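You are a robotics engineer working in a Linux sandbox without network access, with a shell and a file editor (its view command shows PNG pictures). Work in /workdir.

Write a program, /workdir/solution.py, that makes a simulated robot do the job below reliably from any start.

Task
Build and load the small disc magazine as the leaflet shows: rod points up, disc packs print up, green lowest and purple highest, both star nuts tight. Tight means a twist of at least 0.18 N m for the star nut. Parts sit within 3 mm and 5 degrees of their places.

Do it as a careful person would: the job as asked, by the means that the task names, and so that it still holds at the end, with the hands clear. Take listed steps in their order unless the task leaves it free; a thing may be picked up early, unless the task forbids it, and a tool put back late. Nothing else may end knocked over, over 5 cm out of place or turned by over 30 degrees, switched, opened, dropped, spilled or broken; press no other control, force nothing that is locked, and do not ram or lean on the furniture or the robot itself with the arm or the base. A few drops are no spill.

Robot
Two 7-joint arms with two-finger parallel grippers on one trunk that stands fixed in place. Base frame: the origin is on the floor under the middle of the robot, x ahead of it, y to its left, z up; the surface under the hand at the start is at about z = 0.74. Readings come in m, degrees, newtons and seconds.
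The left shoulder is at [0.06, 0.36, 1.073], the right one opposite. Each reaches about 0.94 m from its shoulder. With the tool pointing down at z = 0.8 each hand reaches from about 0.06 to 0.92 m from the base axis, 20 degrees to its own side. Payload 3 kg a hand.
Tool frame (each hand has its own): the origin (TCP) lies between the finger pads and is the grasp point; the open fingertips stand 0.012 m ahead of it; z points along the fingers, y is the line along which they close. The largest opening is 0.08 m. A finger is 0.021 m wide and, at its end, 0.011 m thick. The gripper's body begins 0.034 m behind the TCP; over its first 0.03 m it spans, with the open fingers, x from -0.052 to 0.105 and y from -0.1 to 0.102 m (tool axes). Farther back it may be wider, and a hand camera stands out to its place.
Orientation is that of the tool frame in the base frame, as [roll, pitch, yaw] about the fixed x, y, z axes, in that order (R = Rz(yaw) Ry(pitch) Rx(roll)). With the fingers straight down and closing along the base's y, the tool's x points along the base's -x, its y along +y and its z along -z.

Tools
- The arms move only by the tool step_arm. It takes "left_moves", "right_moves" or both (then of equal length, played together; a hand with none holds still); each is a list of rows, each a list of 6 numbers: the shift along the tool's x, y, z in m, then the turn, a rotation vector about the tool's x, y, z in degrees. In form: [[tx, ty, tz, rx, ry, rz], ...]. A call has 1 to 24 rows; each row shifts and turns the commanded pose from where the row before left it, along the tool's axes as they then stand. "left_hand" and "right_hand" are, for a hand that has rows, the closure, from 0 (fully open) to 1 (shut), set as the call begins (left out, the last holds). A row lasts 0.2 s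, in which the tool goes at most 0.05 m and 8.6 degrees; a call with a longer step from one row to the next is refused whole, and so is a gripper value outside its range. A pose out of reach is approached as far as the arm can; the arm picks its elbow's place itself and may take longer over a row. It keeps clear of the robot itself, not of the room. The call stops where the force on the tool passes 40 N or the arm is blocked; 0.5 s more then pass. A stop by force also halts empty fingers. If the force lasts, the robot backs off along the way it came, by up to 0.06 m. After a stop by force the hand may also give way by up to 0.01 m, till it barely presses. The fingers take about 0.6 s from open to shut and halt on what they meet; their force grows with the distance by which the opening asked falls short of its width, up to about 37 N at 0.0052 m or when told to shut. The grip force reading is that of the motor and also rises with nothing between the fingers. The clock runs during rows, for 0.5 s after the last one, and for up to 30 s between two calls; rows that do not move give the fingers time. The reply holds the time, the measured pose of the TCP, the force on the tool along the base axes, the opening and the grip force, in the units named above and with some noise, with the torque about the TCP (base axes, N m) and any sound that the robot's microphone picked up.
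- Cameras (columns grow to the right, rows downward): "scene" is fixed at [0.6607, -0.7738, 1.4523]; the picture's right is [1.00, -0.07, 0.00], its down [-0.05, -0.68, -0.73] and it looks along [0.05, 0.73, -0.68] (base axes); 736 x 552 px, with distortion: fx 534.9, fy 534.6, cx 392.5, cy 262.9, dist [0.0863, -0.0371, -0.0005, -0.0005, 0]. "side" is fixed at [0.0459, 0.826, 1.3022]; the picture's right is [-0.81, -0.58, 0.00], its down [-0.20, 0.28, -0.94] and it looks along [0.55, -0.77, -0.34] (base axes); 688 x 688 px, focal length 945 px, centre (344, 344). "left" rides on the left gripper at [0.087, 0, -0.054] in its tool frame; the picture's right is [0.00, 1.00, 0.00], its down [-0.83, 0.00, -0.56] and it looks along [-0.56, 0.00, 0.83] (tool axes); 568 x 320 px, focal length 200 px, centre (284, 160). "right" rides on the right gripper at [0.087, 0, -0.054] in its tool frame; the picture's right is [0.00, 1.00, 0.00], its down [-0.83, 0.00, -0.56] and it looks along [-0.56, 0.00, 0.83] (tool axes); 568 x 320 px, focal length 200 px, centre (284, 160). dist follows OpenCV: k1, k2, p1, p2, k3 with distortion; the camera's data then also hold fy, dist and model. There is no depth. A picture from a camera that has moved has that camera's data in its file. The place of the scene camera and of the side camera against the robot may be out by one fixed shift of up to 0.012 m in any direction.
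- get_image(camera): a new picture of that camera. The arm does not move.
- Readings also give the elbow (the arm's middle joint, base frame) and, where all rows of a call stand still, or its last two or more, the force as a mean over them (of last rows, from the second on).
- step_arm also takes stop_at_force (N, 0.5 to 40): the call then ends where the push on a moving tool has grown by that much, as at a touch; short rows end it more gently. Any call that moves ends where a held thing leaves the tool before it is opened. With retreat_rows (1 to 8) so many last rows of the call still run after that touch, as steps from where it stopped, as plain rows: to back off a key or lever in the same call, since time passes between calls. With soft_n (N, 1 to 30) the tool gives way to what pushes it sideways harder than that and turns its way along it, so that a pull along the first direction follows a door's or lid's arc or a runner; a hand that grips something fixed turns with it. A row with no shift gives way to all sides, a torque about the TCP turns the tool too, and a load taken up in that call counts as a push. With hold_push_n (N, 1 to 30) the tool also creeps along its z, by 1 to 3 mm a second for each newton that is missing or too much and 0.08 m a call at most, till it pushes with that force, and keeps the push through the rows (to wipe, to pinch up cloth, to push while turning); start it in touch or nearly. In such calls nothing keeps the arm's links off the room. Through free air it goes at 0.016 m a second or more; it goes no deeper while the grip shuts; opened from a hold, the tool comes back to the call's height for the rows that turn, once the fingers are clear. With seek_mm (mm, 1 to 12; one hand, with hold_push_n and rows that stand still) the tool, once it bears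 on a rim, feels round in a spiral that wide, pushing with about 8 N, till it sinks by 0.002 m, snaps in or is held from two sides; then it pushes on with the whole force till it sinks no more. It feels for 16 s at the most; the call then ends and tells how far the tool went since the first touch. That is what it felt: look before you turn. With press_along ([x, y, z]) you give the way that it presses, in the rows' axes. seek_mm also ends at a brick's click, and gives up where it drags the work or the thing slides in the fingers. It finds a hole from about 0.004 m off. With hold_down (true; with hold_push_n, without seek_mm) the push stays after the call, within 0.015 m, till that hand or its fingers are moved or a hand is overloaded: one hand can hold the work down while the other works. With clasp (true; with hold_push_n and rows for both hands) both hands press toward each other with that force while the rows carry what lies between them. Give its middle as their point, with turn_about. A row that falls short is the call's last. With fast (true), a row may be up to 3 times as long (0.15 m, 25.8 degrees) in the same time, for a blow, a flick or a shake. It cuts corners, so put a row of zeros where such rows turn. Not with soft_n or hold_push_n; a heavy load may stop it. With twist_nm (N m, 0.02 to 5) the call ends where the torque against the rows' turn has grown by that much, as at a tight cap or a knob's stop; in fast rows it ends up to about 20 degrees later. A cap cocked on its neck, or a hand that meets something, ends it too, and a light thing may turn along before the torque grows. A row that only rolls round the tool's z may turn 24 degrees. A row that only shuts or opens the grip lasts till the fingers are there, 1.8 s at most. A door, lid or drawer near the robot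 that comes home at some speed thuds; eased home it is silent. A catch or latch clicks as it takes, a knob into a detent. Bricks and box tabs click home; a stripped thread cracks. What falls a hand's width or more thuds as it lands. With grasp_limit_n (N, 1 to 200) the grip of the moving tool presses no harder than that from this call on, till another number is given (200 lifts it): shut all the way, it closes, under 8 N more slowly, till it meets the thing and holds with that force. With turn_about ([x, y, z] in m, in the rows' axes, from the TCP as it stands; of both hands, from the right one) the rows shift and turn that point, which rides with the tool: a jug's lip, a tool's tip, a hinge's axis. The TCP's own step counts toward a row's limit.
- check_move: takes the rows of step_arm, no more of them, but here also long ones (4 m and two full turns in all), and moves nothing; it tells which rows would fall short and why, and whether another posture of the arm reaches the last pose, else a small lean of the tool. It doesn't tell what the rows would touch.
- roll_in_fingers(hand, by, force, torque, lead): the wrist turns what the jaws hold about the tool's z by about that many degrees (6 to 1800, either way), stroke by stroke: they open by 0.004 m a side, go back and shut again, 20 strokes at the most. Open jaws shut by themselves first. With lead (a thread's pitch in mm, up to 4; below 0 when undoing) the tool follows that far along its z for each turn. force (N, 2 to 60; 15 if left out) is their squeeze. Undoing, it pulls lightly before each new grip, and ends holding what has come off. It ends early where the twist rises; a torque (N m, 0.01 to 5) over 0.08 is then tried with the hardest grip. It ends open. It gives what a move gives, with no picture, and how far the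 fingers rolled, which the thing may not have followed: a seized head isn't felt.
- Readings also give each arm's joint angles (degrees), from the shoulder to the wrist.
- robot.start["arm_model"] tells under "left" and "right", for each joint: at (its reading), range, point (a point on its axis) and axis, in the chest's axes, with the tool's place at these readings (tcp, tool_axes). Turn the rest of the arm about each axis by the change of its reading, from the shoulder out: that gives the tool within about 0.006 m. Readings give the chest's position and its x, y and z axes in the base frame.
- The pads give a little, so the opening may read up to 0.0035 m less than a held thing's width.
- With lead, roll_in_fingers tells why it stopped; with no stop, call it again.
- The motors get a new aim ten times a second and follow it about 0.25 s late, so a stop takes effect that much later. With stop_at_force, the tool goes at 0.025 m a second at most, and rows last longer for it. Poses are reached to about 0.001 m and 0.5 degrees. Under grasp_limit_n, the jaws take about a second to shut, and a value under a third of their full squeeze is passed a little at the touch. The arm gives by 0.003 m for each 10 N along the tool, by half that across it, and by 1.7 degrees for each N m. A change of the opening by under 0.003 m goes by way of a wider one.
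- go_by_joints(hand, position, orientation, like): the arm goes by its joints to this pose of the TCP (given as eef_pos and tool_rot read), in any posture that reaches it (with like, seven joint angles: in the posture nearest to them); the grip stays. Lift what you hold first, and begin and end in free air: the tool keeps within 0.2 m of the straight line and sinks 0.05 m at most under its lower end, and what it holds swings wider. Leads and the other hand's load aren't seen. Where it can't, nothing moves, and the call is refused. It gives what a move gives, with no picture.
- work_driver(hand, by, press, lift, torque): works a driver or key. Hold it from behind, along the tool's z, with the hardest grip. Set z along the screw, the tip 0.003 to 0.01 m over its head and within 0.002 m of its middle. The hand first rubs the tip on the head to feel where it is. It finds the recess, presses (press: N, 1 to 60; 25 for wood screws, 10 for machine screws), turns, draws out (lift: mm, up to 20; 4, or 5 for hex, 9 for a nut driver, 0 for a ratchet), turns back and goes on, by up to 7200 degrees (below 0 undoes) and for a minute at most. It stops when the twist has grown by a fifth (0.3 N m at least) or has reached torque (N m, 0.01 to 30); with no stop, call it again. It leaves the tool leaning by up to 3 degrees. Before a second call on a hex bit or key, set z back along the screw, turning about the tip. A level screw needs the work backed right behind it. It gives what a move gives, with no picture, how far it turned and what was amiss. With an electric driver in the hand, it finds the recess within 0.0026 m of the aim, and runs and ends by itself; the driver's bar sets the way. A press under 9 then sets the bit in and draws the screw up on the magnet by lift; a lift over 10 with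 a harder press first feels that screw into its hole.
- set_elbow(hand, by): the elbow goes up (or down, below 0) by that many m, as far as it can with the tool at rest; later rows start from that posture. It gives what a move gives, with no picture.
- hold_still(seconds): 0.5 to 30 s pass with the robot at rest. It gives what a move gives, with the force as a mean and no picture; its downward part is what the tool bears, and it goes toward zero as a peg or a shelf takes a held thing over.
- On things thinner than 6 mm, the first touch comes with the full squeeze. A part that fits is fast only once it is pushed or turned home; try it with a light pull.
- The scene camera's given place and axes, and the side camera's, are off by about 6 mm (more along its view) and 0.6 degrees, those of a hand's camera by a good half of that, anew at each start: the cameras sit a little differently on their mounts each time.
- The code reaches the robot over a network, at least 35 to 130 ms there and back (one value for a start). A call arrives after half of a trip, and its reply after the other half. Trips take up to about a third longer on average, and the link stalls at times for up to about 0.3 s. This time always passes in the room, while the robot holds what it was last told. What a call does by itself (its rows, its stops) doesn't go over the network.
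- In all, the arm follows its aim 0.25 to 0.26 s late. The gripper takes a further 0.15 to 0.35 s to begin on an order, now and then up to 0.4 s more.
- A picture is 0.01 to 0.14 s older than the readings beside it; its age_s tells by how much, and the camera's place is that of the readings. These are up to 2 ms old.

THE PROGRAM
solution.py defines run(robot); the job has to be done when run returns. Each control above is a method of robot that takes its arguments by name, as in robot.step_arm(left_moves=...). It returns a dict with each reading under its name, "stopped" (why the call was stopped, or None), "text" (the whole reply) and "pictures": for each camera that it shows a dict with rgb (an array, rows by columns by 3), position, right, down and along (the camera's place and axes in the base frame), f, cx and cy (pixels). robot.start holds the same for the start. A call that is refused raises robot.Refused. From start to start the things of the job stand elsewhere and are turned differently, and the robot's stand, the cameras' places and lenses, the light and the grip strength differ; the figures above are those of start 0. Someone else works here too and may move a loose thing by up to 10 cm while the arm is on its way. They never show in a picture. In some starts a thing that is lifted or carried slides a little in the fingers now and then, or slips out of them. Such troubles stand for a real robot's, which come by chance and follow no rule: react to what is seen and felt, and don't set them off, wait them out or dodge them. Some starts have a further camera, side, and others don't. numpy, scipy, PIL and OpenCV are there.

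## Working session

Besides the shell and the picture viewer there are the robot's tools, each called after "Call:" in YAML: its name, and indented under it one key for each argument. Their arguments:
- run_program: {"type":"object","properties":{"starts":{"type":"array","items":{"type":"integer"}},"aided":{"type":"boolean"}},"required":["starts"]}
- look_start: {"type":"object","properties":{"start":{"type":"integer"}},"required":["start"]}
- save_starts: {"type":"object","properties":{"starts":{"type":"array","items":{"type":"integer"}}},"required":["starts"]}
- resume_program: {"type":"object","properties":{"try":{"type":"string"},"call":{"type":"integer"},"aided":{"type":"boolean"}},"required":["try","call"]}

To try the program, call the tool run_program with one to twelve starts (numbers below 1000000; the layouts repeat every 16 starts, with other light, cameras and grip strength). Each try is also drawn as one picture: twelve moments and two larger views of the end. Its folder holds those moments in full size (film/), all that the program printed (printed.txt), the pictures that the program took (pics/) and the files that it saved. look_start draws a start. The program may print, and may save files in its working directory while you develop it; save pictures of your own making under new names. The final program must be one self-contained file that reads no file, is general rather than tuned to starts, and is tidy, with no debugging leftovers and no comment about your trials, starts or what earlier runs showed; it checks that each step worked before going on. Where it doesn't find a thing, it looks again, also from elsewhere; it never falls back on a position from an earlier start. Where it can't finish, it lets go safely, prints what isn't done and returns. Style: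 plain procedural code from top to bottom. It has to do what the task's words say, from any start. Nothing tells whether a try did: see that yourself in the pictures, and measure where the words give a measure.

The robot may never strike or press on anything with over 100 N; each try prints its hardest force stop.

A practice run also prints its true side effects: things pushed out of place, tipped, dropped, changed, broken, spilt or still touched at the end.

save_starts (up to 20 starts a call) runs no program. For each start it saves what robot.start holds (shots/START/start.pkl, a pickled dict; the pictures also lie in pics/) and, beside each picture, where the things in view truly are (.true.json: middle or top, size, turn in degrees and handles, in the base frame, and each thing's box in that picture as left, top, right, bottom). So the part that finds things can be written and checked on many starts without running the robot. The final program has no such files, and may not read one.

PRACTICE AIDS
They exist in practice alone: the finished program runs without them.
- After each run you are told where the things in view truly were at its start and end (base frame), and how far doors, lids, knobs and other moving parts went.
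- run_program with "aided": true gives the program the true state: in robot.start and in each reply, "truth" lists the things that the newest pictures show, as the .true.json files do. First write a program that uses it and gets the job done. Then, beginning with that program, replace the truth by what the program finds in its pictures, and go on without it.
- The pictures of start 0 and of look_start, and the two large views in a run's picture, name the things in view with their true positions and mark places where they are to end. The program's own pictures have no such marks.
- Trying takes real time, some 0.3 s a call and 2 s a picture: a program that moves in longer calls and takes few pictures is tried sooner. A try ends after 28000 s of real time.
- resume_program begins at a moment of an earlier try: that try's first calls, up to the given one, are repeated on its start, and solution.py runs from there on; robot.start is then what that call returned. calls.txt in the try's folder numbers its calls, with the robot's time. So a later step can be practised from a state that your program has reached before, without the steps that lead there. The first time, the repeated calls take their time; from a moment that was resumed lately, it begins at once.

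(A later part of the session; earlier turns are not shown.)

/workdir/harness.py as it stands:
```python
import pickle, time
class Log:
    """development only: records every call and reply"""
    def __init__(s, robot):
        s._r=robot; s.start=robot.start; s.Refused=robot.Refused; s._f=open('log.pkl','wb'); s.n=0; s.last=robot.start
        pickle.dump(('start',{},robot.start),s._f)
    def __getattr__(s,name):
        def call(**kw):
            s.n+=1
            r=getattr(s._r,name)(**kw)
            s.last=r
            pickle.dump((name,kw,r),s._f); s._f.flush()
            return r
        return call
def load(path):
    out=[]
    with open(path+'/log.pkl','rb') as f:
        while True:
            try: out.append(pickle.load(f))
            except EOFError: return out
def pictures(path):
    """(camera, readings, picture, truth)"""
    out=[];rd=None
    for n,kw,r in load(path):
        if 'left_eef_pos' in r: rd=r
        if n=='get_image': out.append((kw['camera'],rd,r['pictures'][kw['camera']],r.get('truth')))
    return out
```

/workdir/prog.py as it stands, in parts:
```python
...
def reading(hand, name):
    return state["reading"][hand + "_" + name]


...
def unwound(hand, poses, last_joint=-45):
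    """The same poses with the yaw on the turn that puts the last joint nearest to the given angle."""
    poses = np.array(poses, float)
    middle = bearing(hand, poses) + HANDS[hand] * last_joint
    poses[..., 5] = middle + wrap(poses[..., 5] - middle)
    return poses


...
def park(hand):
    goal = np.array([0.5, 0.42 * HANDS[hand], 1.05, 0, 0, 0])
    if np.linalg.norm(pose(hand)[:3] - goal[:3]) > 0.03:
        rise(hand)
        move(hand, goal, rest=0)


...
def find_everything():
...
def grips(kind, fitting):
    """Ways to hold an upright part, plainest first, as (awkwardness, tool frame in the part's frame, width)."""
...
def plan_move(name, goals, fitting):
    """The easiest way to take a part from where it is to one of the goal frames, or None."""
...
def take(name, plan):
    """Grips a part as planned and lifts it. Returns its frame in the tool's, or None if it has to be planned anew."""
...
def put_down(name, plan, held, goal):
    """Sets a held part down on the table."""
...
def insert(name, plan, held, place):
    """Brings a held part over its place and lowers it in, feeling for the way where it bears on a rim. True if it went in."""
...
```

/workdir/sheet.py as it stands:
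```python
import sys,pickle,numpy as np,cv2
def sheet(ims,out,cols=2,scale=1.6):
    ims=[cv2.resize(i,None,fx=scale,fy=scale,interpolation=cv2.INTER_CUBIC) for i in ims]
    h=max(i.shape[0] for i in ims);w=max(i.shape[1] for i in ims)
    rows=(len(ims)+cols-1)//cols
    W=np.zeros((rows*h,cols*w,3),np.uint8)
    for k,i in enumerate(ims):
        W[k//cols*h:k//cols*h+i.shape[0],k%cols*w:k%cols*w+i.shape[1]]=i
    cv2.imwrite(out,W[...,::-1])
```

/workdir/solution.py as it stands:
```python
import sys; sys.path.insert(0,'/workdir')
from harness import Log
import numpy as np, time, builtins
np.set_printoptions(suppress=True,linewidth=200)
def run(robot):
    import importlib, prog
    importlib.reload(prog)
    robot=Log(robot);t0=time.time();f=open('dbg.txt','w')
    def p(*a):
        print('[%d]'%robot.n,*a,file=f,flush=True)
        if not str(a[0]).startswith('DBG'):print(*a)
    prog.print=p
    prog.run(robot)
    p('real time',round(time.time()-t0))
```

```bash
cd /workdir && cat > lost.py <<'E'
import sys,re,numpy as np
from harness import load
for p in sys.argv[1:]:
    L=load(p); m=re.search(r'\[(\d+)\] DBG LOST (\w+)',open(p+'/dbg.txt').read()); k=int(m.group(1)); print('==',p,m.group(2))
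    for i in range(k-5,k+1):
        n,kw,r=L[i]
        h='left' if 'left_moves' in kw else 'right'
        if n=='step_arm': print(i,len(kw[h+'_moves']),h,r['time'],r[h+'_eef_pos'],'w',r[h+'_width'],(r['stopped'] or '')[:60],re.findall('heard.*',r['text']))
    key={'cylinder':'cylinder','rod':'guide rod','purple':'coarse'}[m.group(2)]
    print([(i,kw['camera']) for i,(n,kw,r) in enumerate(L) if i>k and n=='get_image'])
    tr=[t for n,kw,r in L[k:] if n=='get_image' for t in r['truth'] if key in t['name'] and (t['tilt']>3 or key!='guide rod')]
    print(tr[0] if tr else None, tr[-1] if tr else None)
E
python lost.py runs/018_start{32,34,41,42,44}
```

```text
== runs/018_start32 cylinder
61 3 right 119.0 [0.6539, 0.1295, 0.7905] w 0.0163  []
62 1 right 120.2 [0.6537, 0.1299, 0.7907] w 0.0068  []
63 3 right 121.4 [0.6533, 0.1298, 0.8108] w 0.0068  []
64 6 right 123.3 [0.6527, 0.1292, 0.9402] w 0.0  ['heard: thud']
66 7 right 124.1 [0.6525, 0.1295, 0.9413] w 0.0 stopped in row 1 (right hand): the held thing left the tool; []
[(67, 'scene'), (69, 'right'), (72, 'left'), (74, 'left'), (77, 'right'), (79, 'right')]
{'name': 'lift cylinder', 'centre': [0.563, 0.173, 0.753], 'size': [0.026, 0.026, 0.049], 'yaw': -117.0, 'tilt': 90, 'foot_top_z': [0.738, 0.768]} {'name': 'lift cylinder', 'centre': [0.563, 0.173, 0.753], 'size': [0.026, 0.026, 0.049], 'yaw': -117.0, 'tilt': 90, 'foot_top_z': [0.738, 0.768]}
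== runs/018_start34 rod
170 3 left 265.5 [0.8018, 0.3351, 0.8388] w 0.0184  []
171 1 left 266.8 [0.8018, 0.3351, 0.8389] w 0.0087  []
172 3 left 268.0 [0.8024, 0.3345, 0.8588] w 0.0087  []
173 5 left 269.9 [0.8015, 0.3353, 0.9813] w 0.0002 stopped in row 5 (left hand): the held thing left the tool;  []
175 10 left 272.8 [0.7132, 0.0433, 0.9805] w 0.0002  []
[(176, 'scene'), (178, 'left'), (180, 'left'), (182, 'left'), (185, 'right'), (187, 'right')]
{'name': 'guide rod', 'centre': [0.807, 0.349, 0.813], 'size': [0.01, 0.01, 0.106], 'yaw': -79.0, 'tilt': 16, 'foot_top_z': [0.76, 0.866]} {'name': 'guide rod', 'centre': [0.807, 0.349, 0.813], 'size': [0.01, 0.01, 0.106], 'yaw': -79.0, 'tilt': 16, 'foot_top_z': [0.76, 0.866]}
== runs/018_start41 purple
382 3 right 552.9 [0.7387, -0.5291, 0.7577] w 0.0581  []
383 1 right 554.6 [0.7386, -0.5291, 0.7576] w 0.0485  []
384 3 right 555.7 [0.7385, -0.5306, 0.7781] w 0.0485  []
385 7 right 557.7 [0.7363, -0.5279, 0.928] w 0.0485  []
387 12 right 560.2 [0.7312, -0.2129, 0.9273] w 0.0 stopped in row 10 (right hand): the held thing left the tool ['heard: thud']
[(388, 'scene'), (390, 'right'), (393, 'left'), (395, 'left'), (398, 'right'), (400, 'right')]
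{'name': 'coarse disc pack', 'centre': [0.732, -0.369, 0.747], 'size': [0.05, 0.05, 0.015], 'yaw': 40.0, 'tilt': 0, 'foot_top_z': [0.74, 0.755]} {'name': 'coarse disc pack', 'centre': [0.732, -0.369, 0.747], 'size': [0.05, 0.05, 0.015], 'yaw': 40.0, 'tilt': 0, 'foot_top_z': [0.74, 0.755]}
== runs/018_start42 rod
175 3 left 279.4 [0.7979, 0.2643, 0.8381] w 0.0174  []
176 1 left 280.6 [0.7979, 0.2643, 0.8382] w 0.0094  []
177 3 left 281.9 [0.7971, 0.2631, 0.8576] w 0.0094  []
178 5 left 283.4 [0.7965, 0.2649, 0.9795] w 0.0  []
180 9 left 284.4 [0.796, 0.2642, 0.9788] w 0.0 stopped in row 1 (left hand): the held thing left the tool;  []
[(181, 'scene'), (183, 'left'), (185, 'left'), (187, 'left'), (190, 'right'), (192, 'right')]
{'name': 'guide rod', 'centre': [0.688, 0.298, 0.745], 'size': [0.01, 0.01, 0.106], 'yaw': 149.0, 'tilt': 90, 'foot_top_z': [0.739, 0.752]} {'name': 'guide rod', 'centre': [0.68, 0.302, 0.745], 'size': [0.01, 0.01, 0.106], 'yaw': 149.0, 'tilt': 90, 'foot_top_z': [0.739, 0.751]}
== runs/018_start44 rod
203 3 left 318.0 [0.7167, 0.1377, 0.8376] w 0.0179  []
204 1 left 319.2 [0.7167, 0.1377, 0.8377] w 0.0094  []
205 3 left 320.4 [0.7173, 0.1394, 0.8584] w 0.0094  []
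206 5 left 322.4 [0.7157, 0.1388, 0.9796] w 0.0 stopped in row 5 (left hand): the held thing left the tool;  []
208 7 left 324.7 [0.7133, -0.0585, 0.9795] w 0.0  []
[(209, 'scene'), (211, 'left'), (213, 'left'), (215, 'left'), (218, 'right'), (220, 'right')]
{'name': 'guide rod', 'centre': [0.775, 0.153, 0.762], 'size': [0.01, 0.01, 0.106], 'yaw': -27.0, 'tilt': 112, 'foot_top_z': [0.736, 0.788]} {'name': 'guide rod', 'centre': [0.775, 0.153, 0.762], 'size': [0.01, 0.01, 0.106], 'yaw': -27.0, 'tilt': 112, 'foot_top_z': [0.736, 0.788]}
```

```bash
cd /workdir && cat > slides.py <<'E'
import sys,numpy as np
from harness import load
from scipy.spatial.transform import Rotation as R
np.set_printoptions(suppress=True,linewidth=200,precision=1)
def fr(rd,h): return np.array(rd[h+'_eef_pos']),R.from_euler('xyz',rd[h+'_tool_rot'],degrees=True).as_matrix()
for p in sys.argv[1:]:
    L=load(p); rd=None; ref={}; truth=None; out=[]
    for i,(n,kw,r) in enumerate(L):
        if 'left_eef_pos' in r: rd=r
        if n=='step_arm':
            for h in ('left','right'):
                if kw.get(h+'_hand')==1.0:
                    T,M=fr(rd,h); d,t=min([(np.linalg.norm(np.array(t['centre'])[:2]-T[:2]),t) for t in truth if 'block' not in t['name']],key=lambda x:x[0])
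                    ref[h]=(t['name'],(np.array(t['centre'])-T)@M*1000,i)
                elif h+'_hand' in kw: ref.pop(h,None)
        if n=='get_image' and r.get('truth'):
            truth=r['truth']; h=kw['camera']
            if h in ref and rd[h+'_width']>0.003 and rd[h+'_grasp_force']>10:
                T,M=fr(rd,h)
                d,t=min([(np.linalg.norm(np.array(t['centre'])-T),t) for t in truth],key=lambda x:x[0])
                loc=(np.array(t['centre'])-T)@M*1000-ref[h][1]; loc[1]=0
                if np.linalg.norm(loc)>1.7 or t['tilt']>1: out.append('%d %s %s t%s'%(i,t['name'][:8],loc,t.get('tilt')))
    print(p,' | '.join(out))
E
python slides.py runs/016_start3 runs/017_start* runs/018_start*;  grep -e "lower .* [1-9] [TF]" runs/018_start*/dbg.txt | grep -v "rod . 0\|nut . 0" | cut -c 10-120
```

```text
runs/016_start3 
runs/017_start17 
runs/017_start21 
runs/017_start24 
runs/017_start25 260 fine dis [-1.8  0.  -1.7] t0
runs/018_start32 
runs/018_start34 
runs/018_start36 
runs/018_start38 
runs/018_start39 
runs/018_start41 
runs/018_start42 
runs/018_start43 
runs/018_start44 
runs/018_start45 91 lift cyl [-0.6  0.  -1.6] t0
runs/018_start46 
runs/018_start47 
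start39/dbg.txt:[66] DBG lower cylinder 1 True [-0.1 -0.  17.7] lowest -2.0 [-0.3, 0.5, -0.2]
start39/dbg.txt:[73] DBG lower cylinder 2 True [ 0.3 -0.3 18.5] lowest -2.0 [-0.4, 0.0, 0.1]
start39/dbg.txt:[79] DBG lower cylinder 3 True [ 0.5  0.5 18.5] lowest -2.0 [0.1, 0.2, -0.5]
start39/dbg.txt:[85] DBG lower cylinder 4 False [-0.4 -0.7  0.1] lowest -2.0 [-1.4, 0.1, 1.9]
start39/dbg.txt:[120] DBG lower plate 1 True [-0.8  1.   2.9] lowest -4.0 [0.2, -1.6, -0.6]
start39/dbg.txt:[331] DBG lower ring 1 True [-0.1  0.3  1.5] lowest -4.0 [-0.9, -0.1, -1.4]
start43/dbg.txt:[136] DBG lower cylinder 1 True [-0.3  1.3  2.3] lowest 2.0 [0.1, -1.0, 0.3]
start45/dbg.txt:[107] DBG lower cylinder 1 True [-0.4 -0.4  3.3] lowest 2.0 [0.4, 0.4, -1.2]
start45/dbg.txt:[191] DBG lower rod 2 1 True [-0.2  0.4  0.1] lowest -4.0 [0.0, 0.1, -0.1]
start46/dbg.txt:[100] DBG lower cylinder 1 False [0.2 0.5 1.2] lowest 1.0 [-0.8, -0.4, -0.9]
start46/dbg.txt:[342] DBG lower ring 1 True [-0.4  0.6  0.6] lowest -4.0 [-0.5, -0.3, -1.2]
```

```bash
cd /workdir && python - <<'E'
from harness import load
from sheet import sheet
ims=[]
for s,ks in ((34,(178,180)),(42,(183,185)),(44,(211,215)),(32,(69,74))):
    L=load('runs/018_start%d'%s)
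    for k in ks: ims.append(L[k][2]['pictures'][L[k][1]['camera']]['rgb'])
sheet(ims,'v/a.png',2,1.4)
E
```

```text
(no output)
```

View /workdir/v/a.png

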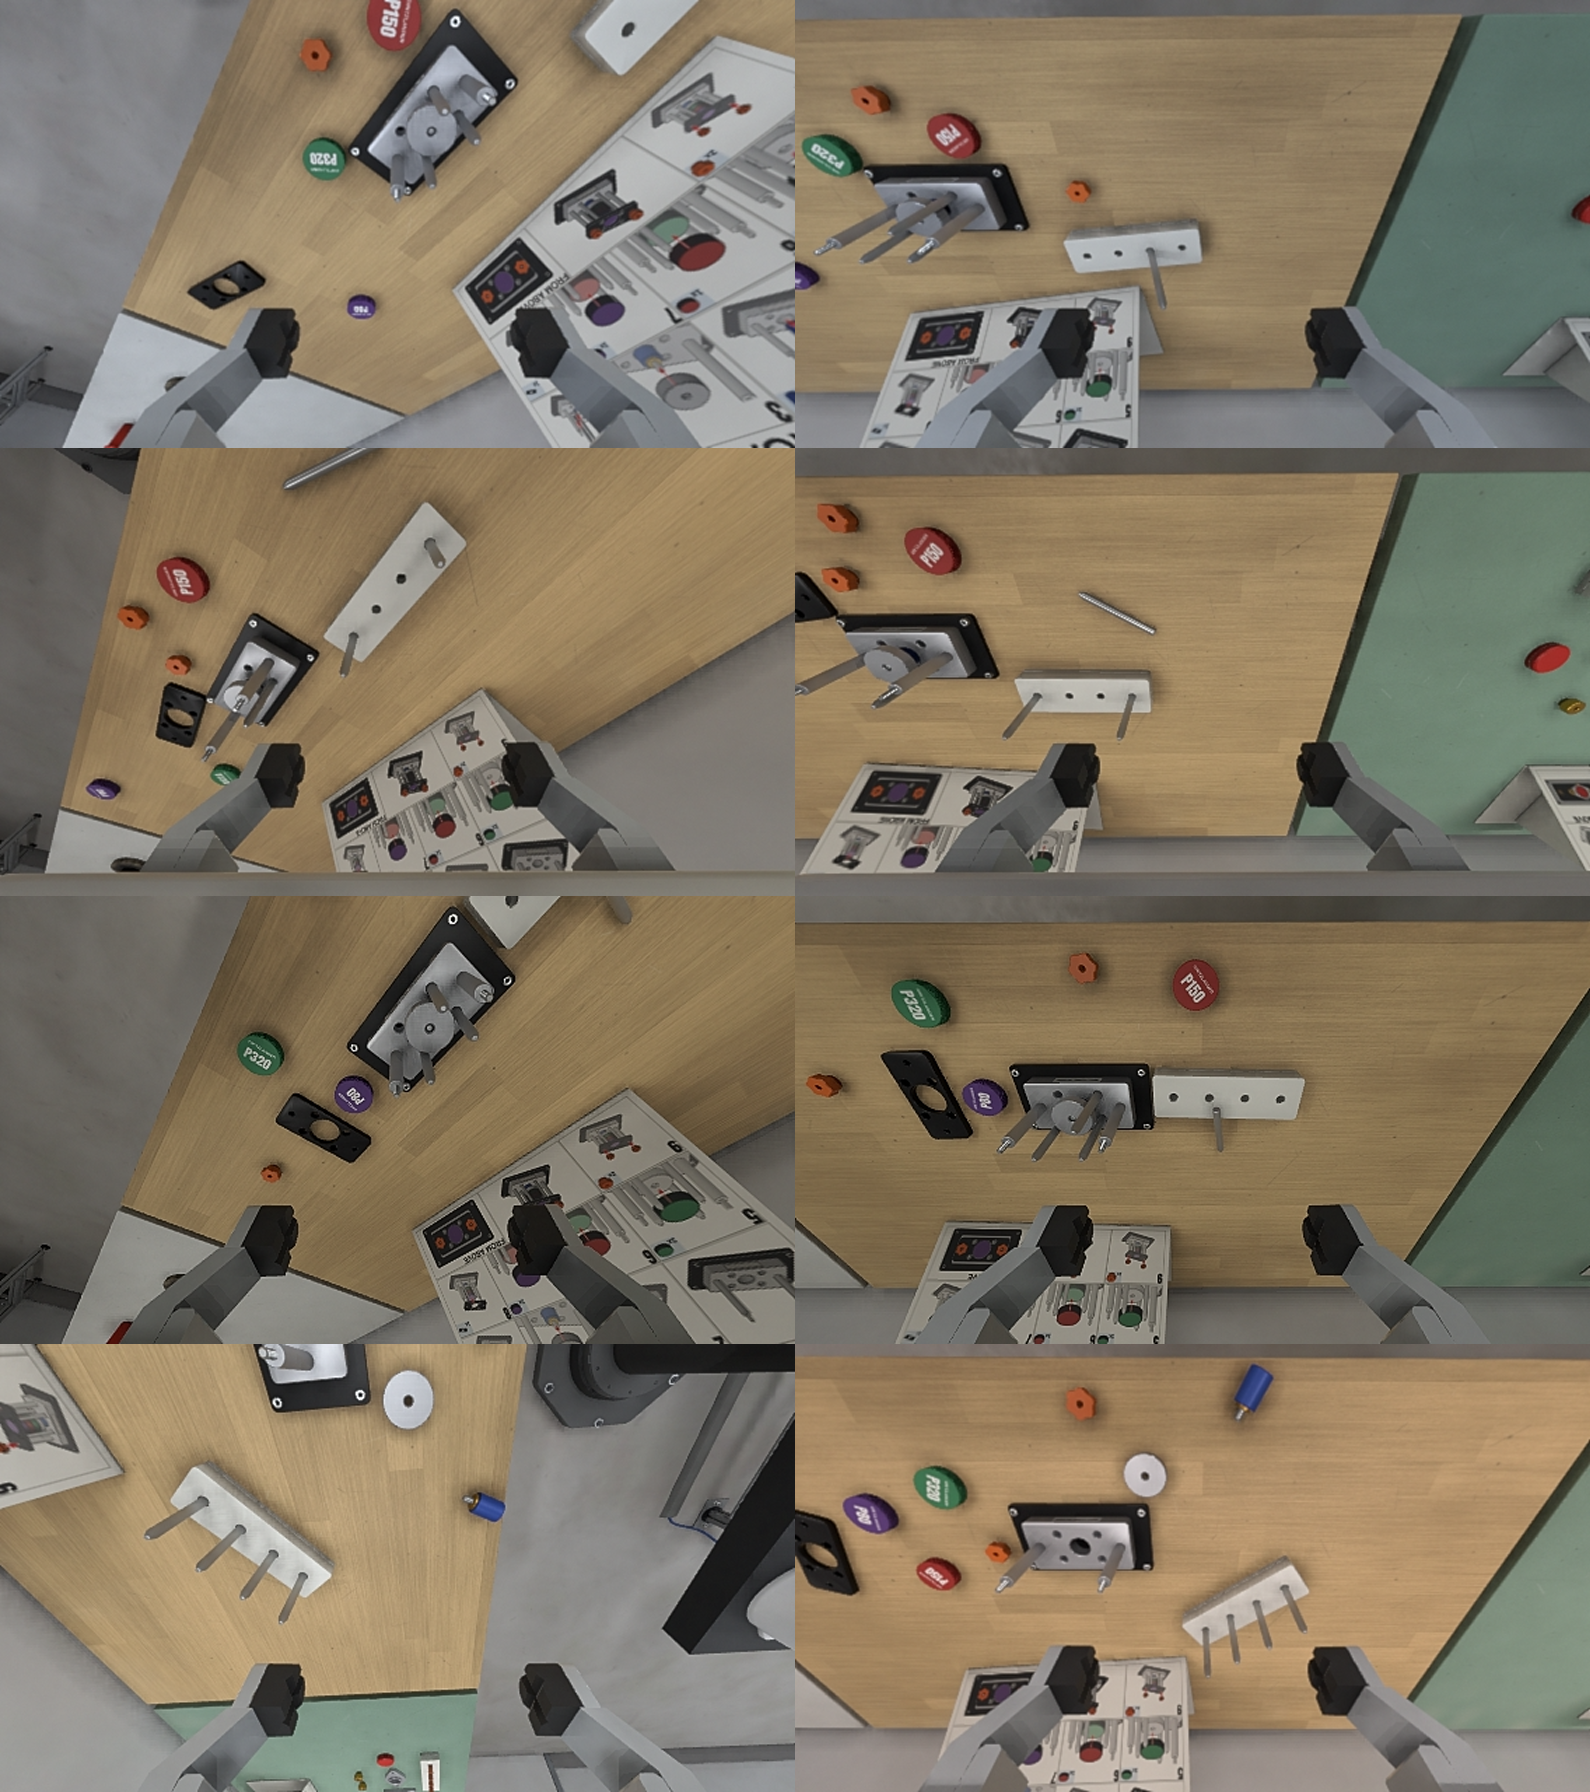

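```bash
cd /workdir && grep -v "in hand" runs/018_start43/dbg.txt | cut -c1-200 | sed -n '3,22p'; cat > moved.py <<'E'
import sys,numpy as np
from harness import load
for p in sys.argv[1:]:
    L=load(p); seen={}; rd=None; grips=[]
    for i,(n,kw,r) in enumerate(L):
        if 'left_eef_pos' in r: rd=r
        if n=='step_arm':
            for h in ('left','right'):
                if kw.get(h+'_hand')==1.0: grips.append(np.array(rd[h+'_eef_pos'][:2]))
        if (n=='get_image' or i==0) and r.get('truth'):
            for t in r['truth']:
                if 'guide' in t['name'] or 'worn' in t['name'] or 'vane' in t['name']: continue
                c=np.array(t['centre']); l=seen.setdefault(t['name'],[])
                if c[2]>0.766 and 'cyl' not in t['name'] or c[2]>0.768 or abs(c[1])>0.6: continue
                if not any(np.linalg.norm(c-o)<0.004 for o in l):
                    if i>30 and l:
                        o=min(l,key=lambda o:np.linalg.norm(c-o))
                        if not any(np.linalg.norm(g-q[:2])<0.03 for g in grips for q in l if np.linalg.norm(q-o)<1e-9): print(p[5:],i,t['name'],o,'->',c,'left',rd['left_eef_pos'],'right',rd['right_eef_pos'])
                    l.append(c)
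E
python moved.py runs/016_start3 runs/017_start* runs/018_start*;  grep -v "in hand" runs/018_start36/dbg.txt | cut -c1-170 | sed -n '3,42p'
```

```text
[38] DBG shift green right 2.93 [  0.864  -0.334   0.758  -0.    -10.      5.   ] [  0.585  -0.12    0.758  -0.    -10.     60.   ]
[40] DBG measure green [-1.   0.1] 1.0
[43] DBG measure green [-0.8  0.1] 1.0
[46] DBG grip green 0.048 [ 3.3  0.  17.7] [ 0.0001  0.0003  0.0006 -0.2     0.1    -0.    ]
[54] DBG shift ring right 1.66 [  0.868  -0.146   0.758   0.    -25.     61.138] [  0.655  -0.275   0.758  -0.    -25.     60.   ]
[56] DBG measure ring [-1.3 -0.1] 1.0
[59] DBG measure ring [-0.1 -0.1] 1.0
[67] DBG grip ring 0.0576 [-28.2   0.   32.9] [ 0.0003  0.0003 -0.      0.1    -0.     -0.0034]
[75] DBG shift nut 1 left 0.54 [   0.874    0.061    0.762    0.      30.    -185.   ] [  0.573   0.07    0.762   0.     30.    -60.   ]
[79] DBG measure nut 1 [0.3 0.3] 1.0
[82] DBG measure nut 1 [-2.2 -1. ] 0.12
[86] DBG shift nut 2 left 2.31 [   0.808    0.06     0.759    0.       5.    -195.   ] [  0.57    0.075   0.759  -0.      5.    -90.   ]
[88] DBG measure nut 2 [-0.8 -0.6] 0.94
[92] DBG measure nut 2 [0.4 0.1] 0.87
[96] DBG grip nut 2 0.0286 [-1.9  0.  18.1] [ 0.0004  0.0001 -0.0007  0.1    -0.2    -0.1   ]
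[104] DBG plan cylinder left 2.51 [  0.639   0.147   0.79    0.     -0.    -65.   ] [  0.731   0.02    0.802   0.     -0.    -65.011] t 189.2
[106] DBG measure cylinder [-0.1  0.3] 0.96
[109] DBG measure cylinder [-0.5  0.4] 0.89
[115] DBG grip cylinder 0.0065 [-0.4  0.  50.3] [-0.0004  0.0001 -0.0003  0.1     0.3     0.1   ]
[129] DBG lower cylinder 0 True [ 0.9 -0.7 18.8] lowest 2.0 [-0.8, -0.7, -1.3]
017_start17 64 star nut [0.893 0.152 0.749] -> [0.876 0.226 0.749] left [0.8867, 0.1559, 0.7937] right [0.5011, -0.4201, 1.0493]
017_start17 89 star nut [0.661 0.121 0.749] -> [0.569 0.    0.749] left [0.8411, 0.1586, 0.928] right [0.5014, -0.4202, 1.0496]
017_start24 45 lift cylinder [0.641 0.148 0.764] -> [0.621 0.096 0.764] left [0.4994, 0.4196, 1.0474] right [0.6421, 0.1502, 0.824]
018_start32 55 star nut [ 0.747 -0.152  0.749] -> [0.57  0.    0.749] left [0.4992, 0.4196, 1.0512] right [0.6522, 0.1294, 0.9305]
018_start38 59 ring plate [ 0.654 -0.138  0.745] -> [0.602 0.226 0.745] left [0.7634, 0.2302, 0.9296] right [0.4981, -0.4184, 1.0506]
018_start38 227 fine disc pack [ 0.738 -0.33   0.747] -> [ 0.81  -0.373  0.747] left [0.5017, 0.4199, 1.0512] right [0.7367, -0.3284, 0.7914]
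018_start41 118 star nut [ 0.589 -0.543  0.749] -> [ 0.57  -0.12   0.749] left [0.6914, 0.2337, 0.9266] right [0.5016, -0.4203, 1.0507]
018_start42 61 star nut [ 0.633 -0.025  0.749] -> [0.569 0.015 0.749] left [0.8727, 0.2267, 0.9283] right [0.5, -0.4219, 1.0483]
018_start43 79 ring plate [ 0.886 -0.111  0.745] -> [ 0.676 -0.241  0.745] left [0.8736, 0.0623, 0.9292] right [0.5012, -0.4205, 1.0513]
018_start43 82 star nut [0.88  0.062 0.749] -> [0.946 0.109 0.749] left [0.8736, 0.0617, 0.7982] right [0.5012, -0.4203, 1.0513]
018_start46 83 star nut [ 0.624 -0.254  0.749] -> [ 0.57  -0.06   0.749] left [0.5979, 0.0681, 0.9286] right [0.502, -0.4201, 1.0515]
018_start47 109 star nut [ 0.606 -0.006  0.749] -> [0.572 0.075 0.749] left [0.9441, 0.3038, 0.9321] right [0.4995, -0.4195, 1.0493]
[40] DBG shift nut 2 left 2.51 [ 0.797  0.08   0.758  0.    -0.    -0.   ] [  0.57    0.06    0.758  -0.     -0.    -90.   ]
[43] DBG measure nut 2 [ 0.4 -0.2] 0.87
[48] DBG measure nut 2 [-0.3 -0.4] 0.83
[51] DBG grip nut 2 0.0287 [-0.4  0.  19.2] [-0.0004  0.0002  0.0011  0.1     0.      0.2   ]
[59] DBG plan cylinder left 2.51 [  0.598  -0.016   0.79    0.     -0.    -80.   ] [  0.729   0.07    0.802   0.     -0.    -65.034] t 121.8
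[61] DBG measure cylinder [0.9 0.2] 0.97
[64] DBG measure cylinder [0.1 0.3] 0.91
[67] DBG grip cylinder 0.0069 [ 0.2  0.  51.3] [-0.0004 -0.      0.0008  0.1    -0.1     0.    ]
[79] DBG lower cylinder 0 True [ 0.4 -0.4  0.2] lowest -1.0 [-1.8, 0.6, -0.2]
[83] DBG shift plate right 1.28 [  0.804   0.005   0.759  -6.    -10.     -0.   ] [  0.705  -0.18    0.759 -12.    -10.     60.   ]
[86] DBG measure plate [0.4 0.5] 1.0
[91] DBG measure plate [ 0.2 -0.2] 0.81
[93] DBG touched on the way down [ 0.00058956 -0.00203142  0.006259    0.1         0.4        -0.2       ] stopped in row 7 (right hand): the force on the tool changed by
[93] DBG shift plate right 1.22 [  0.81    0.005   0.759  -0.    -15.      5.   ] [  0.708  -0.175   0.759  -0.    -15.     60.   ]
[97] DBG measure plate [-0.3 -0.2] 1.0
[101] DBG measure plate [ 0.  -0.1] 0.73
[102] DBG touched on the way down [-0.0004149  -0.00063023  0.02699129  0.1         0.1        -0.1       ] stopped in row 4 (right hand): the force on the tool changed b
[102] DBG shift plate right 1.27 [  0.804   0.005   0.759  -6.    -10.     -0.   ] [  0.705  -0.18    0.759 -12.    -10.     60.   ]
[106] DBG measure plate [-0.5  0.3] 1.0
[111] DBG measure plate [ 1.1 -0. ] 0.86
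[113] DBG touched on the way down [ 0.00077387 -0.00170816  0.004259    0.1         0.6         0.        ] stopped in row 7 (right hand): the force on the tool changed b
[113] DBG shift plate right 1.25 [  0.811   0.005   0.759  -0.    -15.      5.   ] [  0.708  -0.175   0.759  -0.    -15.     60.   ]
[117] DBG measure plate [-0.4  0.2] 1.0
[121] DBG measure plate [-0.3 -0.2] 0.92
[123] DBG touched on the way down [-0.00003634  0.00050616  0.02669129  0.          0.1        -0.1       ] stopped in row 4 (right hand): the force on the tool changed b
[123] DBG shift plate right 1.26 [  0.804   0.005   0.759  -6.    -10.     -0.   ] [  0.705  -0.18    0.759 -12.    -10.     60.   ]
[127] DBG measure plate [ 0.  -0.1] 1.0
[131] DBG measure plate [-0.   0.4] 0.8
[132] DBG touched on the way down [-0.00037319 -0.00051264  0.012559    0.          0.1         0.        ] stopped in row 7 (right hand): the force on the tool changed b
[132] DBG shift plate right 1.23 [  0.804   0.005   0.759  -6.    -10.     -0.   ] [  0.705  -0.18    0.759 -12.    -10.     60.   ]
[136] DBG measure plate [-0.2 -0.1] 1.0
[141] DBG measure plate [ 0.3 -0.3] 0.91
[143] DBG touched on the way down [-0.00015135 -0.0001148   0.009259    0.          0.3         0.        ] stopped in row 7 (right hand): the force on the tool changed b
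[143] Not finished: no way was found to reach the plate
[146] real time 470
```

```bash
cd /workdir && cat > touches.py <<'E'
import sys,re,numpy as np
from harness import load
from scipy.spatial.transform import Rotation as R
np.set_printoptions(suppress=True,linewidth=200,precision=1)
BY=[-.03,.17,.07,-.03,.07,.07,-.03,-.13,-.03,-.13,.02,.02,-.03,-.03,.02,.07]
for p in sys.argv[1:]:
    L=load(p); s=int(p.split('start')[-1])%16
    for k in re.findall(r'\[(\d+)\] DBG touched',open(p+'/dbg.txt').read()):
        n,kw,r=L[int(k)]; h='left' if 'left_moves' in kw else 'right'
        T=np.array(r[h+'_eef_pos']);M=R.from_euler('xyz',r[h+'_tool_rot'],degrees=True).as_matrix()
        print(p[5:],k,h,r[h+'_eef_pos'],r[h+'_tool_rot'],'w',r[h+'_width'],'F',r[h+'_contact_force'],r[h+'_torque'],'J',r[h+'_joint angles'])
        w=r[h+'_width']
        tips=np.array([[x,y*(w/2+o),0.012] for x in(-.0105,.0105) for y in (-1,1) for o in (0,0.011)])@M.T+T
        print('    lowest tip',round((tips[:,2].min()-0.74)*1000,1),'posts in tool',[((np.array([0.73,BY[s]+y,0.862])-T)@M*1000) for y in(-.052,.052)])
E
python touches.py runs/018_start{36,41,47}
```

```text
018_start36 93 right [0.8051, 0.0029, 0.7649] [174.1, 9.6, 179.8] w 0.0577 F [6.2, -0.6, -1.2] [0.03, 0.34, -0.03] J [20.7, 77.2, 11.6, 42.2, -12.3, 50.2, 28.8]
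    lowest tip 7.3 posts in tool [array([  57.9,   25.9, -106.2]), array([ 58.3, 129.3, -95.5])]
018_start36 102 right [0.8098, 0.0045, 0.7863] [-179.9, 14.9, -175.1] w 0.0583 F [0.5, -0.6, 0.2] [-0.01, 0.15, 0.0] J [23.3, 72.9, 7.0, 47.4, -16.3, 46.8, 29.5]
    lowest tip 31.9 posts in tool [array([ 56.3,  20.1, -93.3]), array([ 47.7, 123.7, -91.2])]
018_start36 113 right [0.8056, 0.0032, 0.7629] [174.1, 9.4, 180.0] w 0.0579 F [5.9, -0.3, -1.9] [-0.03, 0.39, -0.08] J [21.8, 77.9, 9.4, 40.9, -9.5, 50.6, 27.8]
    lowest tip 5.4 posts in tool [array([  58.4,   26. , -108. ]), array([ 58.4, 129.5, -97.3])]
018_start36 123 right [0.8101, 0.0059, 0.786] [180.0, 14.9, -175.1] w 0.0583 F [0.3, 0.5, -1.2] [-0.03, -0.01, 0.0] J [24.3, 73.1, 5.1, 46.9, -13.8, 46.7, 28.6]
    lowest tip 31.7 posts in tool [array([ 56.6,  18.9, -93.7]), array([ 48. , 122.5, -91.4])]
018_start36 132 right [0.8038, 0.0046, 0.7712] [174.0, 9.9, -180.0] w 0.0581 F [0.8, 0.9, 0.7] [0.01, 0.07, 0.0] J [22.4, 75.3, 7.6, 44.6, -7.7, 49.0, 27.5]
    lowest tip 13.5 posts in tool [array([  57.1,   24. , -100.2]), array([ 57.1, 127.4, -89.3])]
018_start36 143 right [0.8041, 0.0046, 0.7679] [174.0, 9.7, 180.0] w 0.0581 F [2.7, 0.1, -0.4] [0.0, 0.06, -0.01] J [22.8, 76.1, 6.9, 43.3, -6.8, 49.6, 27.2]
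    lowest tip 10.2 posts in tool [array([  57.2,   24.3, -103.3]), array([ 57.2, 127.8, -92.4])]
018_start41 49 right [0.8565, -0.1647, 0.7579] [-174.1, -10.0, -62.6] w 0.066 F [0.6, 0.2, -0.2] [0.02, 0.04, -0.01] J [8.2, 80.3, 18.3, 37.6, -31.0, 57.4, -92.1]
    lowest tip -0.1 posts in tool [array([ -24.1,  108.3, -121.7]), array([-115.1,   59.1, -132.8])]
018_start41 61 right [0.8569, -0.1642, 0.7579] [-174.3, -9.9, -62.5] w 0.0659 F [-0.4, 0.4, 1.1] [0.01, 0.04, 0.02] J [9.0, 80.9, 16.9, 36.1, -29.1, 58.0, -92.9]
    lowest tip 0.0 posts in tool [array([ -24.3,  109.3, -121.4]), array([-115.1,   59.9, -132.4])]
018_start41 74 right [0.8576, -0.1644, 0.758] [-174.1, -9.7, -62.4] w 0.0661 F [-0.5, -0.7, 0.8] [0.04, 0.06, 0.0] J [9.4, 80.9, 15.7, 35.8, -27.6, 57.8, -93.5]
    lowest tip 0.0 posts in tool [array([ -25.4,  109.3, -121.7]), array([-116.2,   59.8, -132.2])]
018_start47 64 left [0.8083, 0.0264, 0.7643] [-180.0, 9.7, 170.2] w 0.0381 F [2.2, 0.4, 0.0] [0.07, 0.2, 0.13] J [15.5, 75.9, 19.0, 45.8, -25.6, 51.9, 23.6]
    lowest tip 10.7 posts in tool [array([  58.2,  -21.6, -109.1]), array([  75.6,   80.9, -112. ])]
018_start47 74 left [0.8087, 0.0261, 0.7617] [180.0, 9.7, 170.1] w 0.0376 F [3.3, -0.1, -0.4] [0.01, 0.23, 0.09] J [16.6, 76.3, 16.8, 44.9, -23.0, 51.8, 22.6]
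    lowest tip 8.1 posts in tool [array([  58.1,  -21.5, -111.7]), array([  75.8,   80.9, -114.7])]
018_start47 85 left [0.8072, 0.0257, 0.7668] [180.0, 9.6, 170.1] w 0.0384 F [0.6, 0.7, 0.4] [-0.02, 0.02, 0.0] J [17.3, 74.6, 14.9, 46.8, -20.8, 51.2, 22.2]
    lowest tip 13.2 posts in tool [array([  57.8,  -20.9, -106.3]), array([  75.4,   81.6, -109.3])]
```

```bash
cd /workdir && mkdir -p old && cp p?.py prog.py old/ && cp prog.py prog_v1.py && python - <<'E'
import pickle,sys
sys.path.insert(0,'.')
from harness import load
import numpy as np
L=load('runs/018_start36'); m=L[0][2]['arm_model']
for h in m:
    print(h); 
    for k,v in m[h].items(): print('  ',k,v)
print(L[0][2].keys())
E
grep -v DBG prog_v1.py > safe_v1.py; python -c "import ast;ast.parse(open('/workdir/safe_v1.py').read())"
```

```text
left
   at [5.82, -1.08, -0.01, 114.17, 0.0, 66.91, 5.78]
   range [[-164.0, 164.0], [-99.0, 99.0], [-164.0, 164.0], [6.0, 174.0], [-164.0, 164.0], [-33.0, 179.0], [-209.0, 119.0]]
   point [[0.06, 0.36, 0.0], [0.06, 0.36, 0.0], [0.0541, 0.3606, 0.3159], [0.1361, 0.3523, 0.3175], [0.5197, 0.3133, 0.2428], [0.5197, 0.3133, 0.2428], [0.6073, 0.3044, 0.1358]]
   axis [[0.0, 0.0, -1.0], [0.1013, 0.9949, 0.0], [0.0188, -0.0019, -0.9998], [0.1011, 0.9949, 0.0], [-0.9152, 0.093, 0.3921], [0.1011, 0.9949, 0.0], [-0.0001, 0.0, 1.0]]
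   slides [False, False, False, False, False, False, False]
   tcp [0.6073, 0.3044, 0.0358]
   tool_axes [[-1.0, 0.0004, -0.0001], [0.0004, 1.0, 0.0], [0.0001, 0.0, -1.0]]
right
   at [12.82, -6.97, 5.7, 128.97, 0.82, 57.97, 18.06]
   range [[-164.0, 164.0], [-99.0, 99.0], [-164.0, 164.0], [6.0, 174.0], [-164.0, 164.0], [-33.0, 179.0], [-209.0, 119.0]]
   point [[0.06, -0.36, 0.0], [0.06, -0.36, 0.0], [0.0226, -0.3685, 0.3137], [0.1002, -0.3424, 0.3236], [0.451, -0.227, 0.1899], [0.451, -0.227, 0.1899], [0.5347, -0.1997, 0.0829]]
   axis [[0.0, 0.0, 1.0], [-0.2219, 0.9751, 0.0], [-0.1184, -0.0269, 0.9926], [-0.3168, 0.9484, -0.012], [0.8061, 0.2626, -0.5304], [-0.3097, 0.9508, 0.0], [-0.0001, 0.0, -1.0]]
   slides [False, False, False, False, False, False, False]
   tcp [0.5347, -0.1997, -0.0171]
   tool_axes [[-1.0, 0.0004, 0.0001], [0.0004, 1.0, 0.0], [-0.0001, 0.0, -1.0]]
dict_keys(['stopped', 'text', 'time', 'left_eef_pos', 'left_tool_rot', 'left_contact_force', 'left_torque', 'left_width', 'left_grasp_force', 'left_joint angles', 'left_elbow', 'right_eef_pos', 'right_tool_rot', 'right_contact_force', 'right_torque', 'right_width', 'right_grasp_force', 'right_joint angles', 'right_elbow', 'chest position', 'chest axes', 'truth', 'pictures', 'arm_model'])
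```

```bash
cd /workdir && cat > exp1.py <<'E'
import sys; sys.path.insert(0,'/workdir')
from harness import Log
import numpy as np, time
from scipy.spatial.transform import Rotation as R
import prog_v1 as P
np.set_printoptions(suppress=True,linewidth=200,precision=3)
DOWN=np.diag([-1.,1,-1])
def F(p):
    f=np.eye(4); f[:3,3]=p[:3]; f[:3,:3]=(R.from_rotvec([p[3],p[4],0],degrees=True)*R.from_euler('z',p[5],degrees=True)).as_matrix()@DOWN; return f
def cur(h):
    f=np.eye(4); f[:3,3]=P.reading(h,'eef_pos'); f[:3,:3]=R.from_euler('xyz',P.reading(h,'tool_rot'),degrees=True).as_matrix(); return f
def V(h,f,j7=-45):
    z=f[:3,2]; n=np.hypot(z[0],z[1])+1e-12; lean=np.array([z[1],-z[0],0])/n*np.degrees(np.arctan2(n,-z[2]))
    m=R.from_rotvec(-lean,degrees=True).as_matrix()@f[:3,:3]@DOWN
    return P.unwound(h,[*f[:3,3],lean[0],lean[1],np.degrees(np.arctan2(m[1,0],m[0,0]))],j7)
def rows(h,f):
    a,b=V(h,cur(h),P.reading(h,'joint angles')[6]),V(h,f)
    n=int(max(np.linalg.norm(a[:3]-b[:3])/0.04,np.abs(a[3:]-b[3:]).sum()/8))+1
    fr=[F(p) for p in np.linspace(a,b,n+1)]; out=[]
    for u,v in zip(fr,fr[1:]):
        d=np.linalg.inv(u)@v; out.append([*d[:3,3],*R.from_matrix(d[:3,:3]).as_rotvec(degrees=True)])
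    return np.array(out).tolist()+[[0]*6]*2
def go(h,f,tag=''):
    rr=rows(h,f)
    for i in range(0,len(rr),24):
        r=P.call('step_arm',**{h+'_moves':rr[i:i+24]})
        if r['stopped']: break
    d=np.linalg.inv(f)@cur(h)
    print(tag,h,'err',(d[:3,3]*1000).round(1),R.from_matrix(d[:3,:3]).as_rotvec(degrees=True).round(1),P.reading(h,'joint angles'),P.reading(h,'elbow'),(r['stopped'] or '')[:90],file=out,flush=True)
def run(robot):
    global out
    out=open('dbg.txt','w'); robot=Log(robot); P.print=lambda *a:print(*a,file=out,flush=True)
    P.state.update(robot=robot, reading=robot.start, mounts={}, bases={}, things={}, fitted={}, held=None)
    P.find_everything()
    import pickle; pickle.dump(P.state['mounts'],open('mounts.pkl','wb'))
    P.park('left');P.park('right')
    # hand model pictures
    go('left',F([0.58,0.2,1.08,-65,0,-90]))
    for yaw in (0,-45,-90,45,90,135,180):
        go('right',F([0.58,-0.08,1.02,0,0,yaw]),'yaw%d'%yaw); P.call('get_image',camera='left')
    go('right',F([0.7,-0.1,0.95,0,-30,20])); P.call('get_image',camera='left'); P.call('get_image',camera='scene')
    P.park('left')
    go('right',F([0.5,-0.42,1.05,0,0,0]))
    go('left',F([0.7,0.1,0.95,0,-30,-20])); go('right',F([0.58,-0.2,1.08,65,0,90]));P.call('get_image',camera='right'); P.call('get_image',camera='scene')
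    go('right',F([0.5,-0.42,1.05,0,0,0]))
    # handover family
    for a,yaw in ((45,-90),(65,-90),(90,-90),(105,-90),(90,0),(105,0),(65,0),(45,0),(65,90),(90,90)):
        go('left',F([0.64,0.0,1.0,-a,0,yaw]),'tilt %d twist %d'%(a,yaw))
    go('left',F([0.5,0.42,1.05,0,0,0]))
    for name in ('ring','plate','nut 1','green','cylinder'):
        plan=P.plan_move(name,[P.state['things'][name]],False); h=plan['hand']; o='left' if h=='right' else 'right'; s=P.HANDS[h]
        held=P.take(name,plan)
        if held is None: continue
        back=cur(h)
        go(h,F([0.62,0.0,1.0,-90*s,0,-90*s]),name)
        go(o,F([0.62,-0.07*s,1.0,90*s,0,0]),name); P.call('get_image',camera=o)
        go(o,F([0.62,-0.03*s,1.0,90*s,0,0]),name); P.call('get_image',camera=o)
        go(o,F([0.62,-0.1*s,1.0,90*s,0,0]),name)
        go(o,F([0.5,-0.42*s,1.05,0,0,0])); go(h,back)
        P.put_down(name,dict(plan,put=plan['take']),held,None)
        P.park(h)
E
cp exp1.py solution.py
```

```text
(no output)
```

Call:
run_program:
  starts: [19]
  aided: true

```text
start 19: the program ran to its end; ended at 434 s after 225 calls; force stops 0; side effects: none; picture: runs/019_start19/film.png
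truly, at the start (base frame, m): lift cylinder middle [0.666, 0.201, 0.764], turned -70.0 degrees; lift plate middle [0.615, -0.084, 0.747], turned 40.0 degrees; guide rod middle [0.78, 0.278, 0.801], turned -64.0 degrees; guide rod middle [0.8, 0.236, 0.801], turned -64.0 degrees; guide rod middle [0.82, 0.195, 0.801], turned -64.0 degrees; guide rod middle [0.84, 0.153, 0.801], turned -64.0 degrees; fine disc pack middle [0.628, -0.198, 0.747], turned -172.0 degrees; medium disc pack middle [0.735, -0.328, 0.747], turned -122.0 degrees; coarse disc pack middle [0.849, -0.463, 0.747], turned 134.0 degrees; ring plate middle [0.864, -0.126, 0.745], turned -2.0 degrees; star nut middle [0.772, -0.235, 0.749], turned 44.0 degrees; star nut middle [0.59, -0.396, 0.749], turned -123.0 degrees; rod block middle [0.81, 0.215, 0.754], turned -64.0 degrees
truly, at the end (base frame, m): lift cylinder middle [0.666, 0.201, 0.764], turned -70.0 degrees; lift plate middle [0.614, -0.084, 0.747], turned 40.0 degrees; guide rod middle [0.78, 0.278, 0.801], turned -64.0 degrees; guide rod middle [0.8, 0.236, 0.801], turned -64.0 degrees; guide rod middle [0.82, 0.195, 0.801], turned -64.0 degrees; guide rod middle [0.84, 0.153, 0.801], turned -64.0 degrees; fine disc pack middle [0.627, -0.197, 0.747], turned -173.0 degrees; medium disc pack middle [0.735, -0.328, 0.747], turned -122.0 degrees; coarse disc pack middle [0.849, -0.463, 0.747], turned 134.0 degrees; ring plate middle [0.864, -0.127, 0.745], turned -3.0 degrees; star nut middle [0.772, -0.235, 0.749], turned 44.0 degrees; star nut middle [0.591, -0.397, 0.749], turned -124.0 degrees
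```

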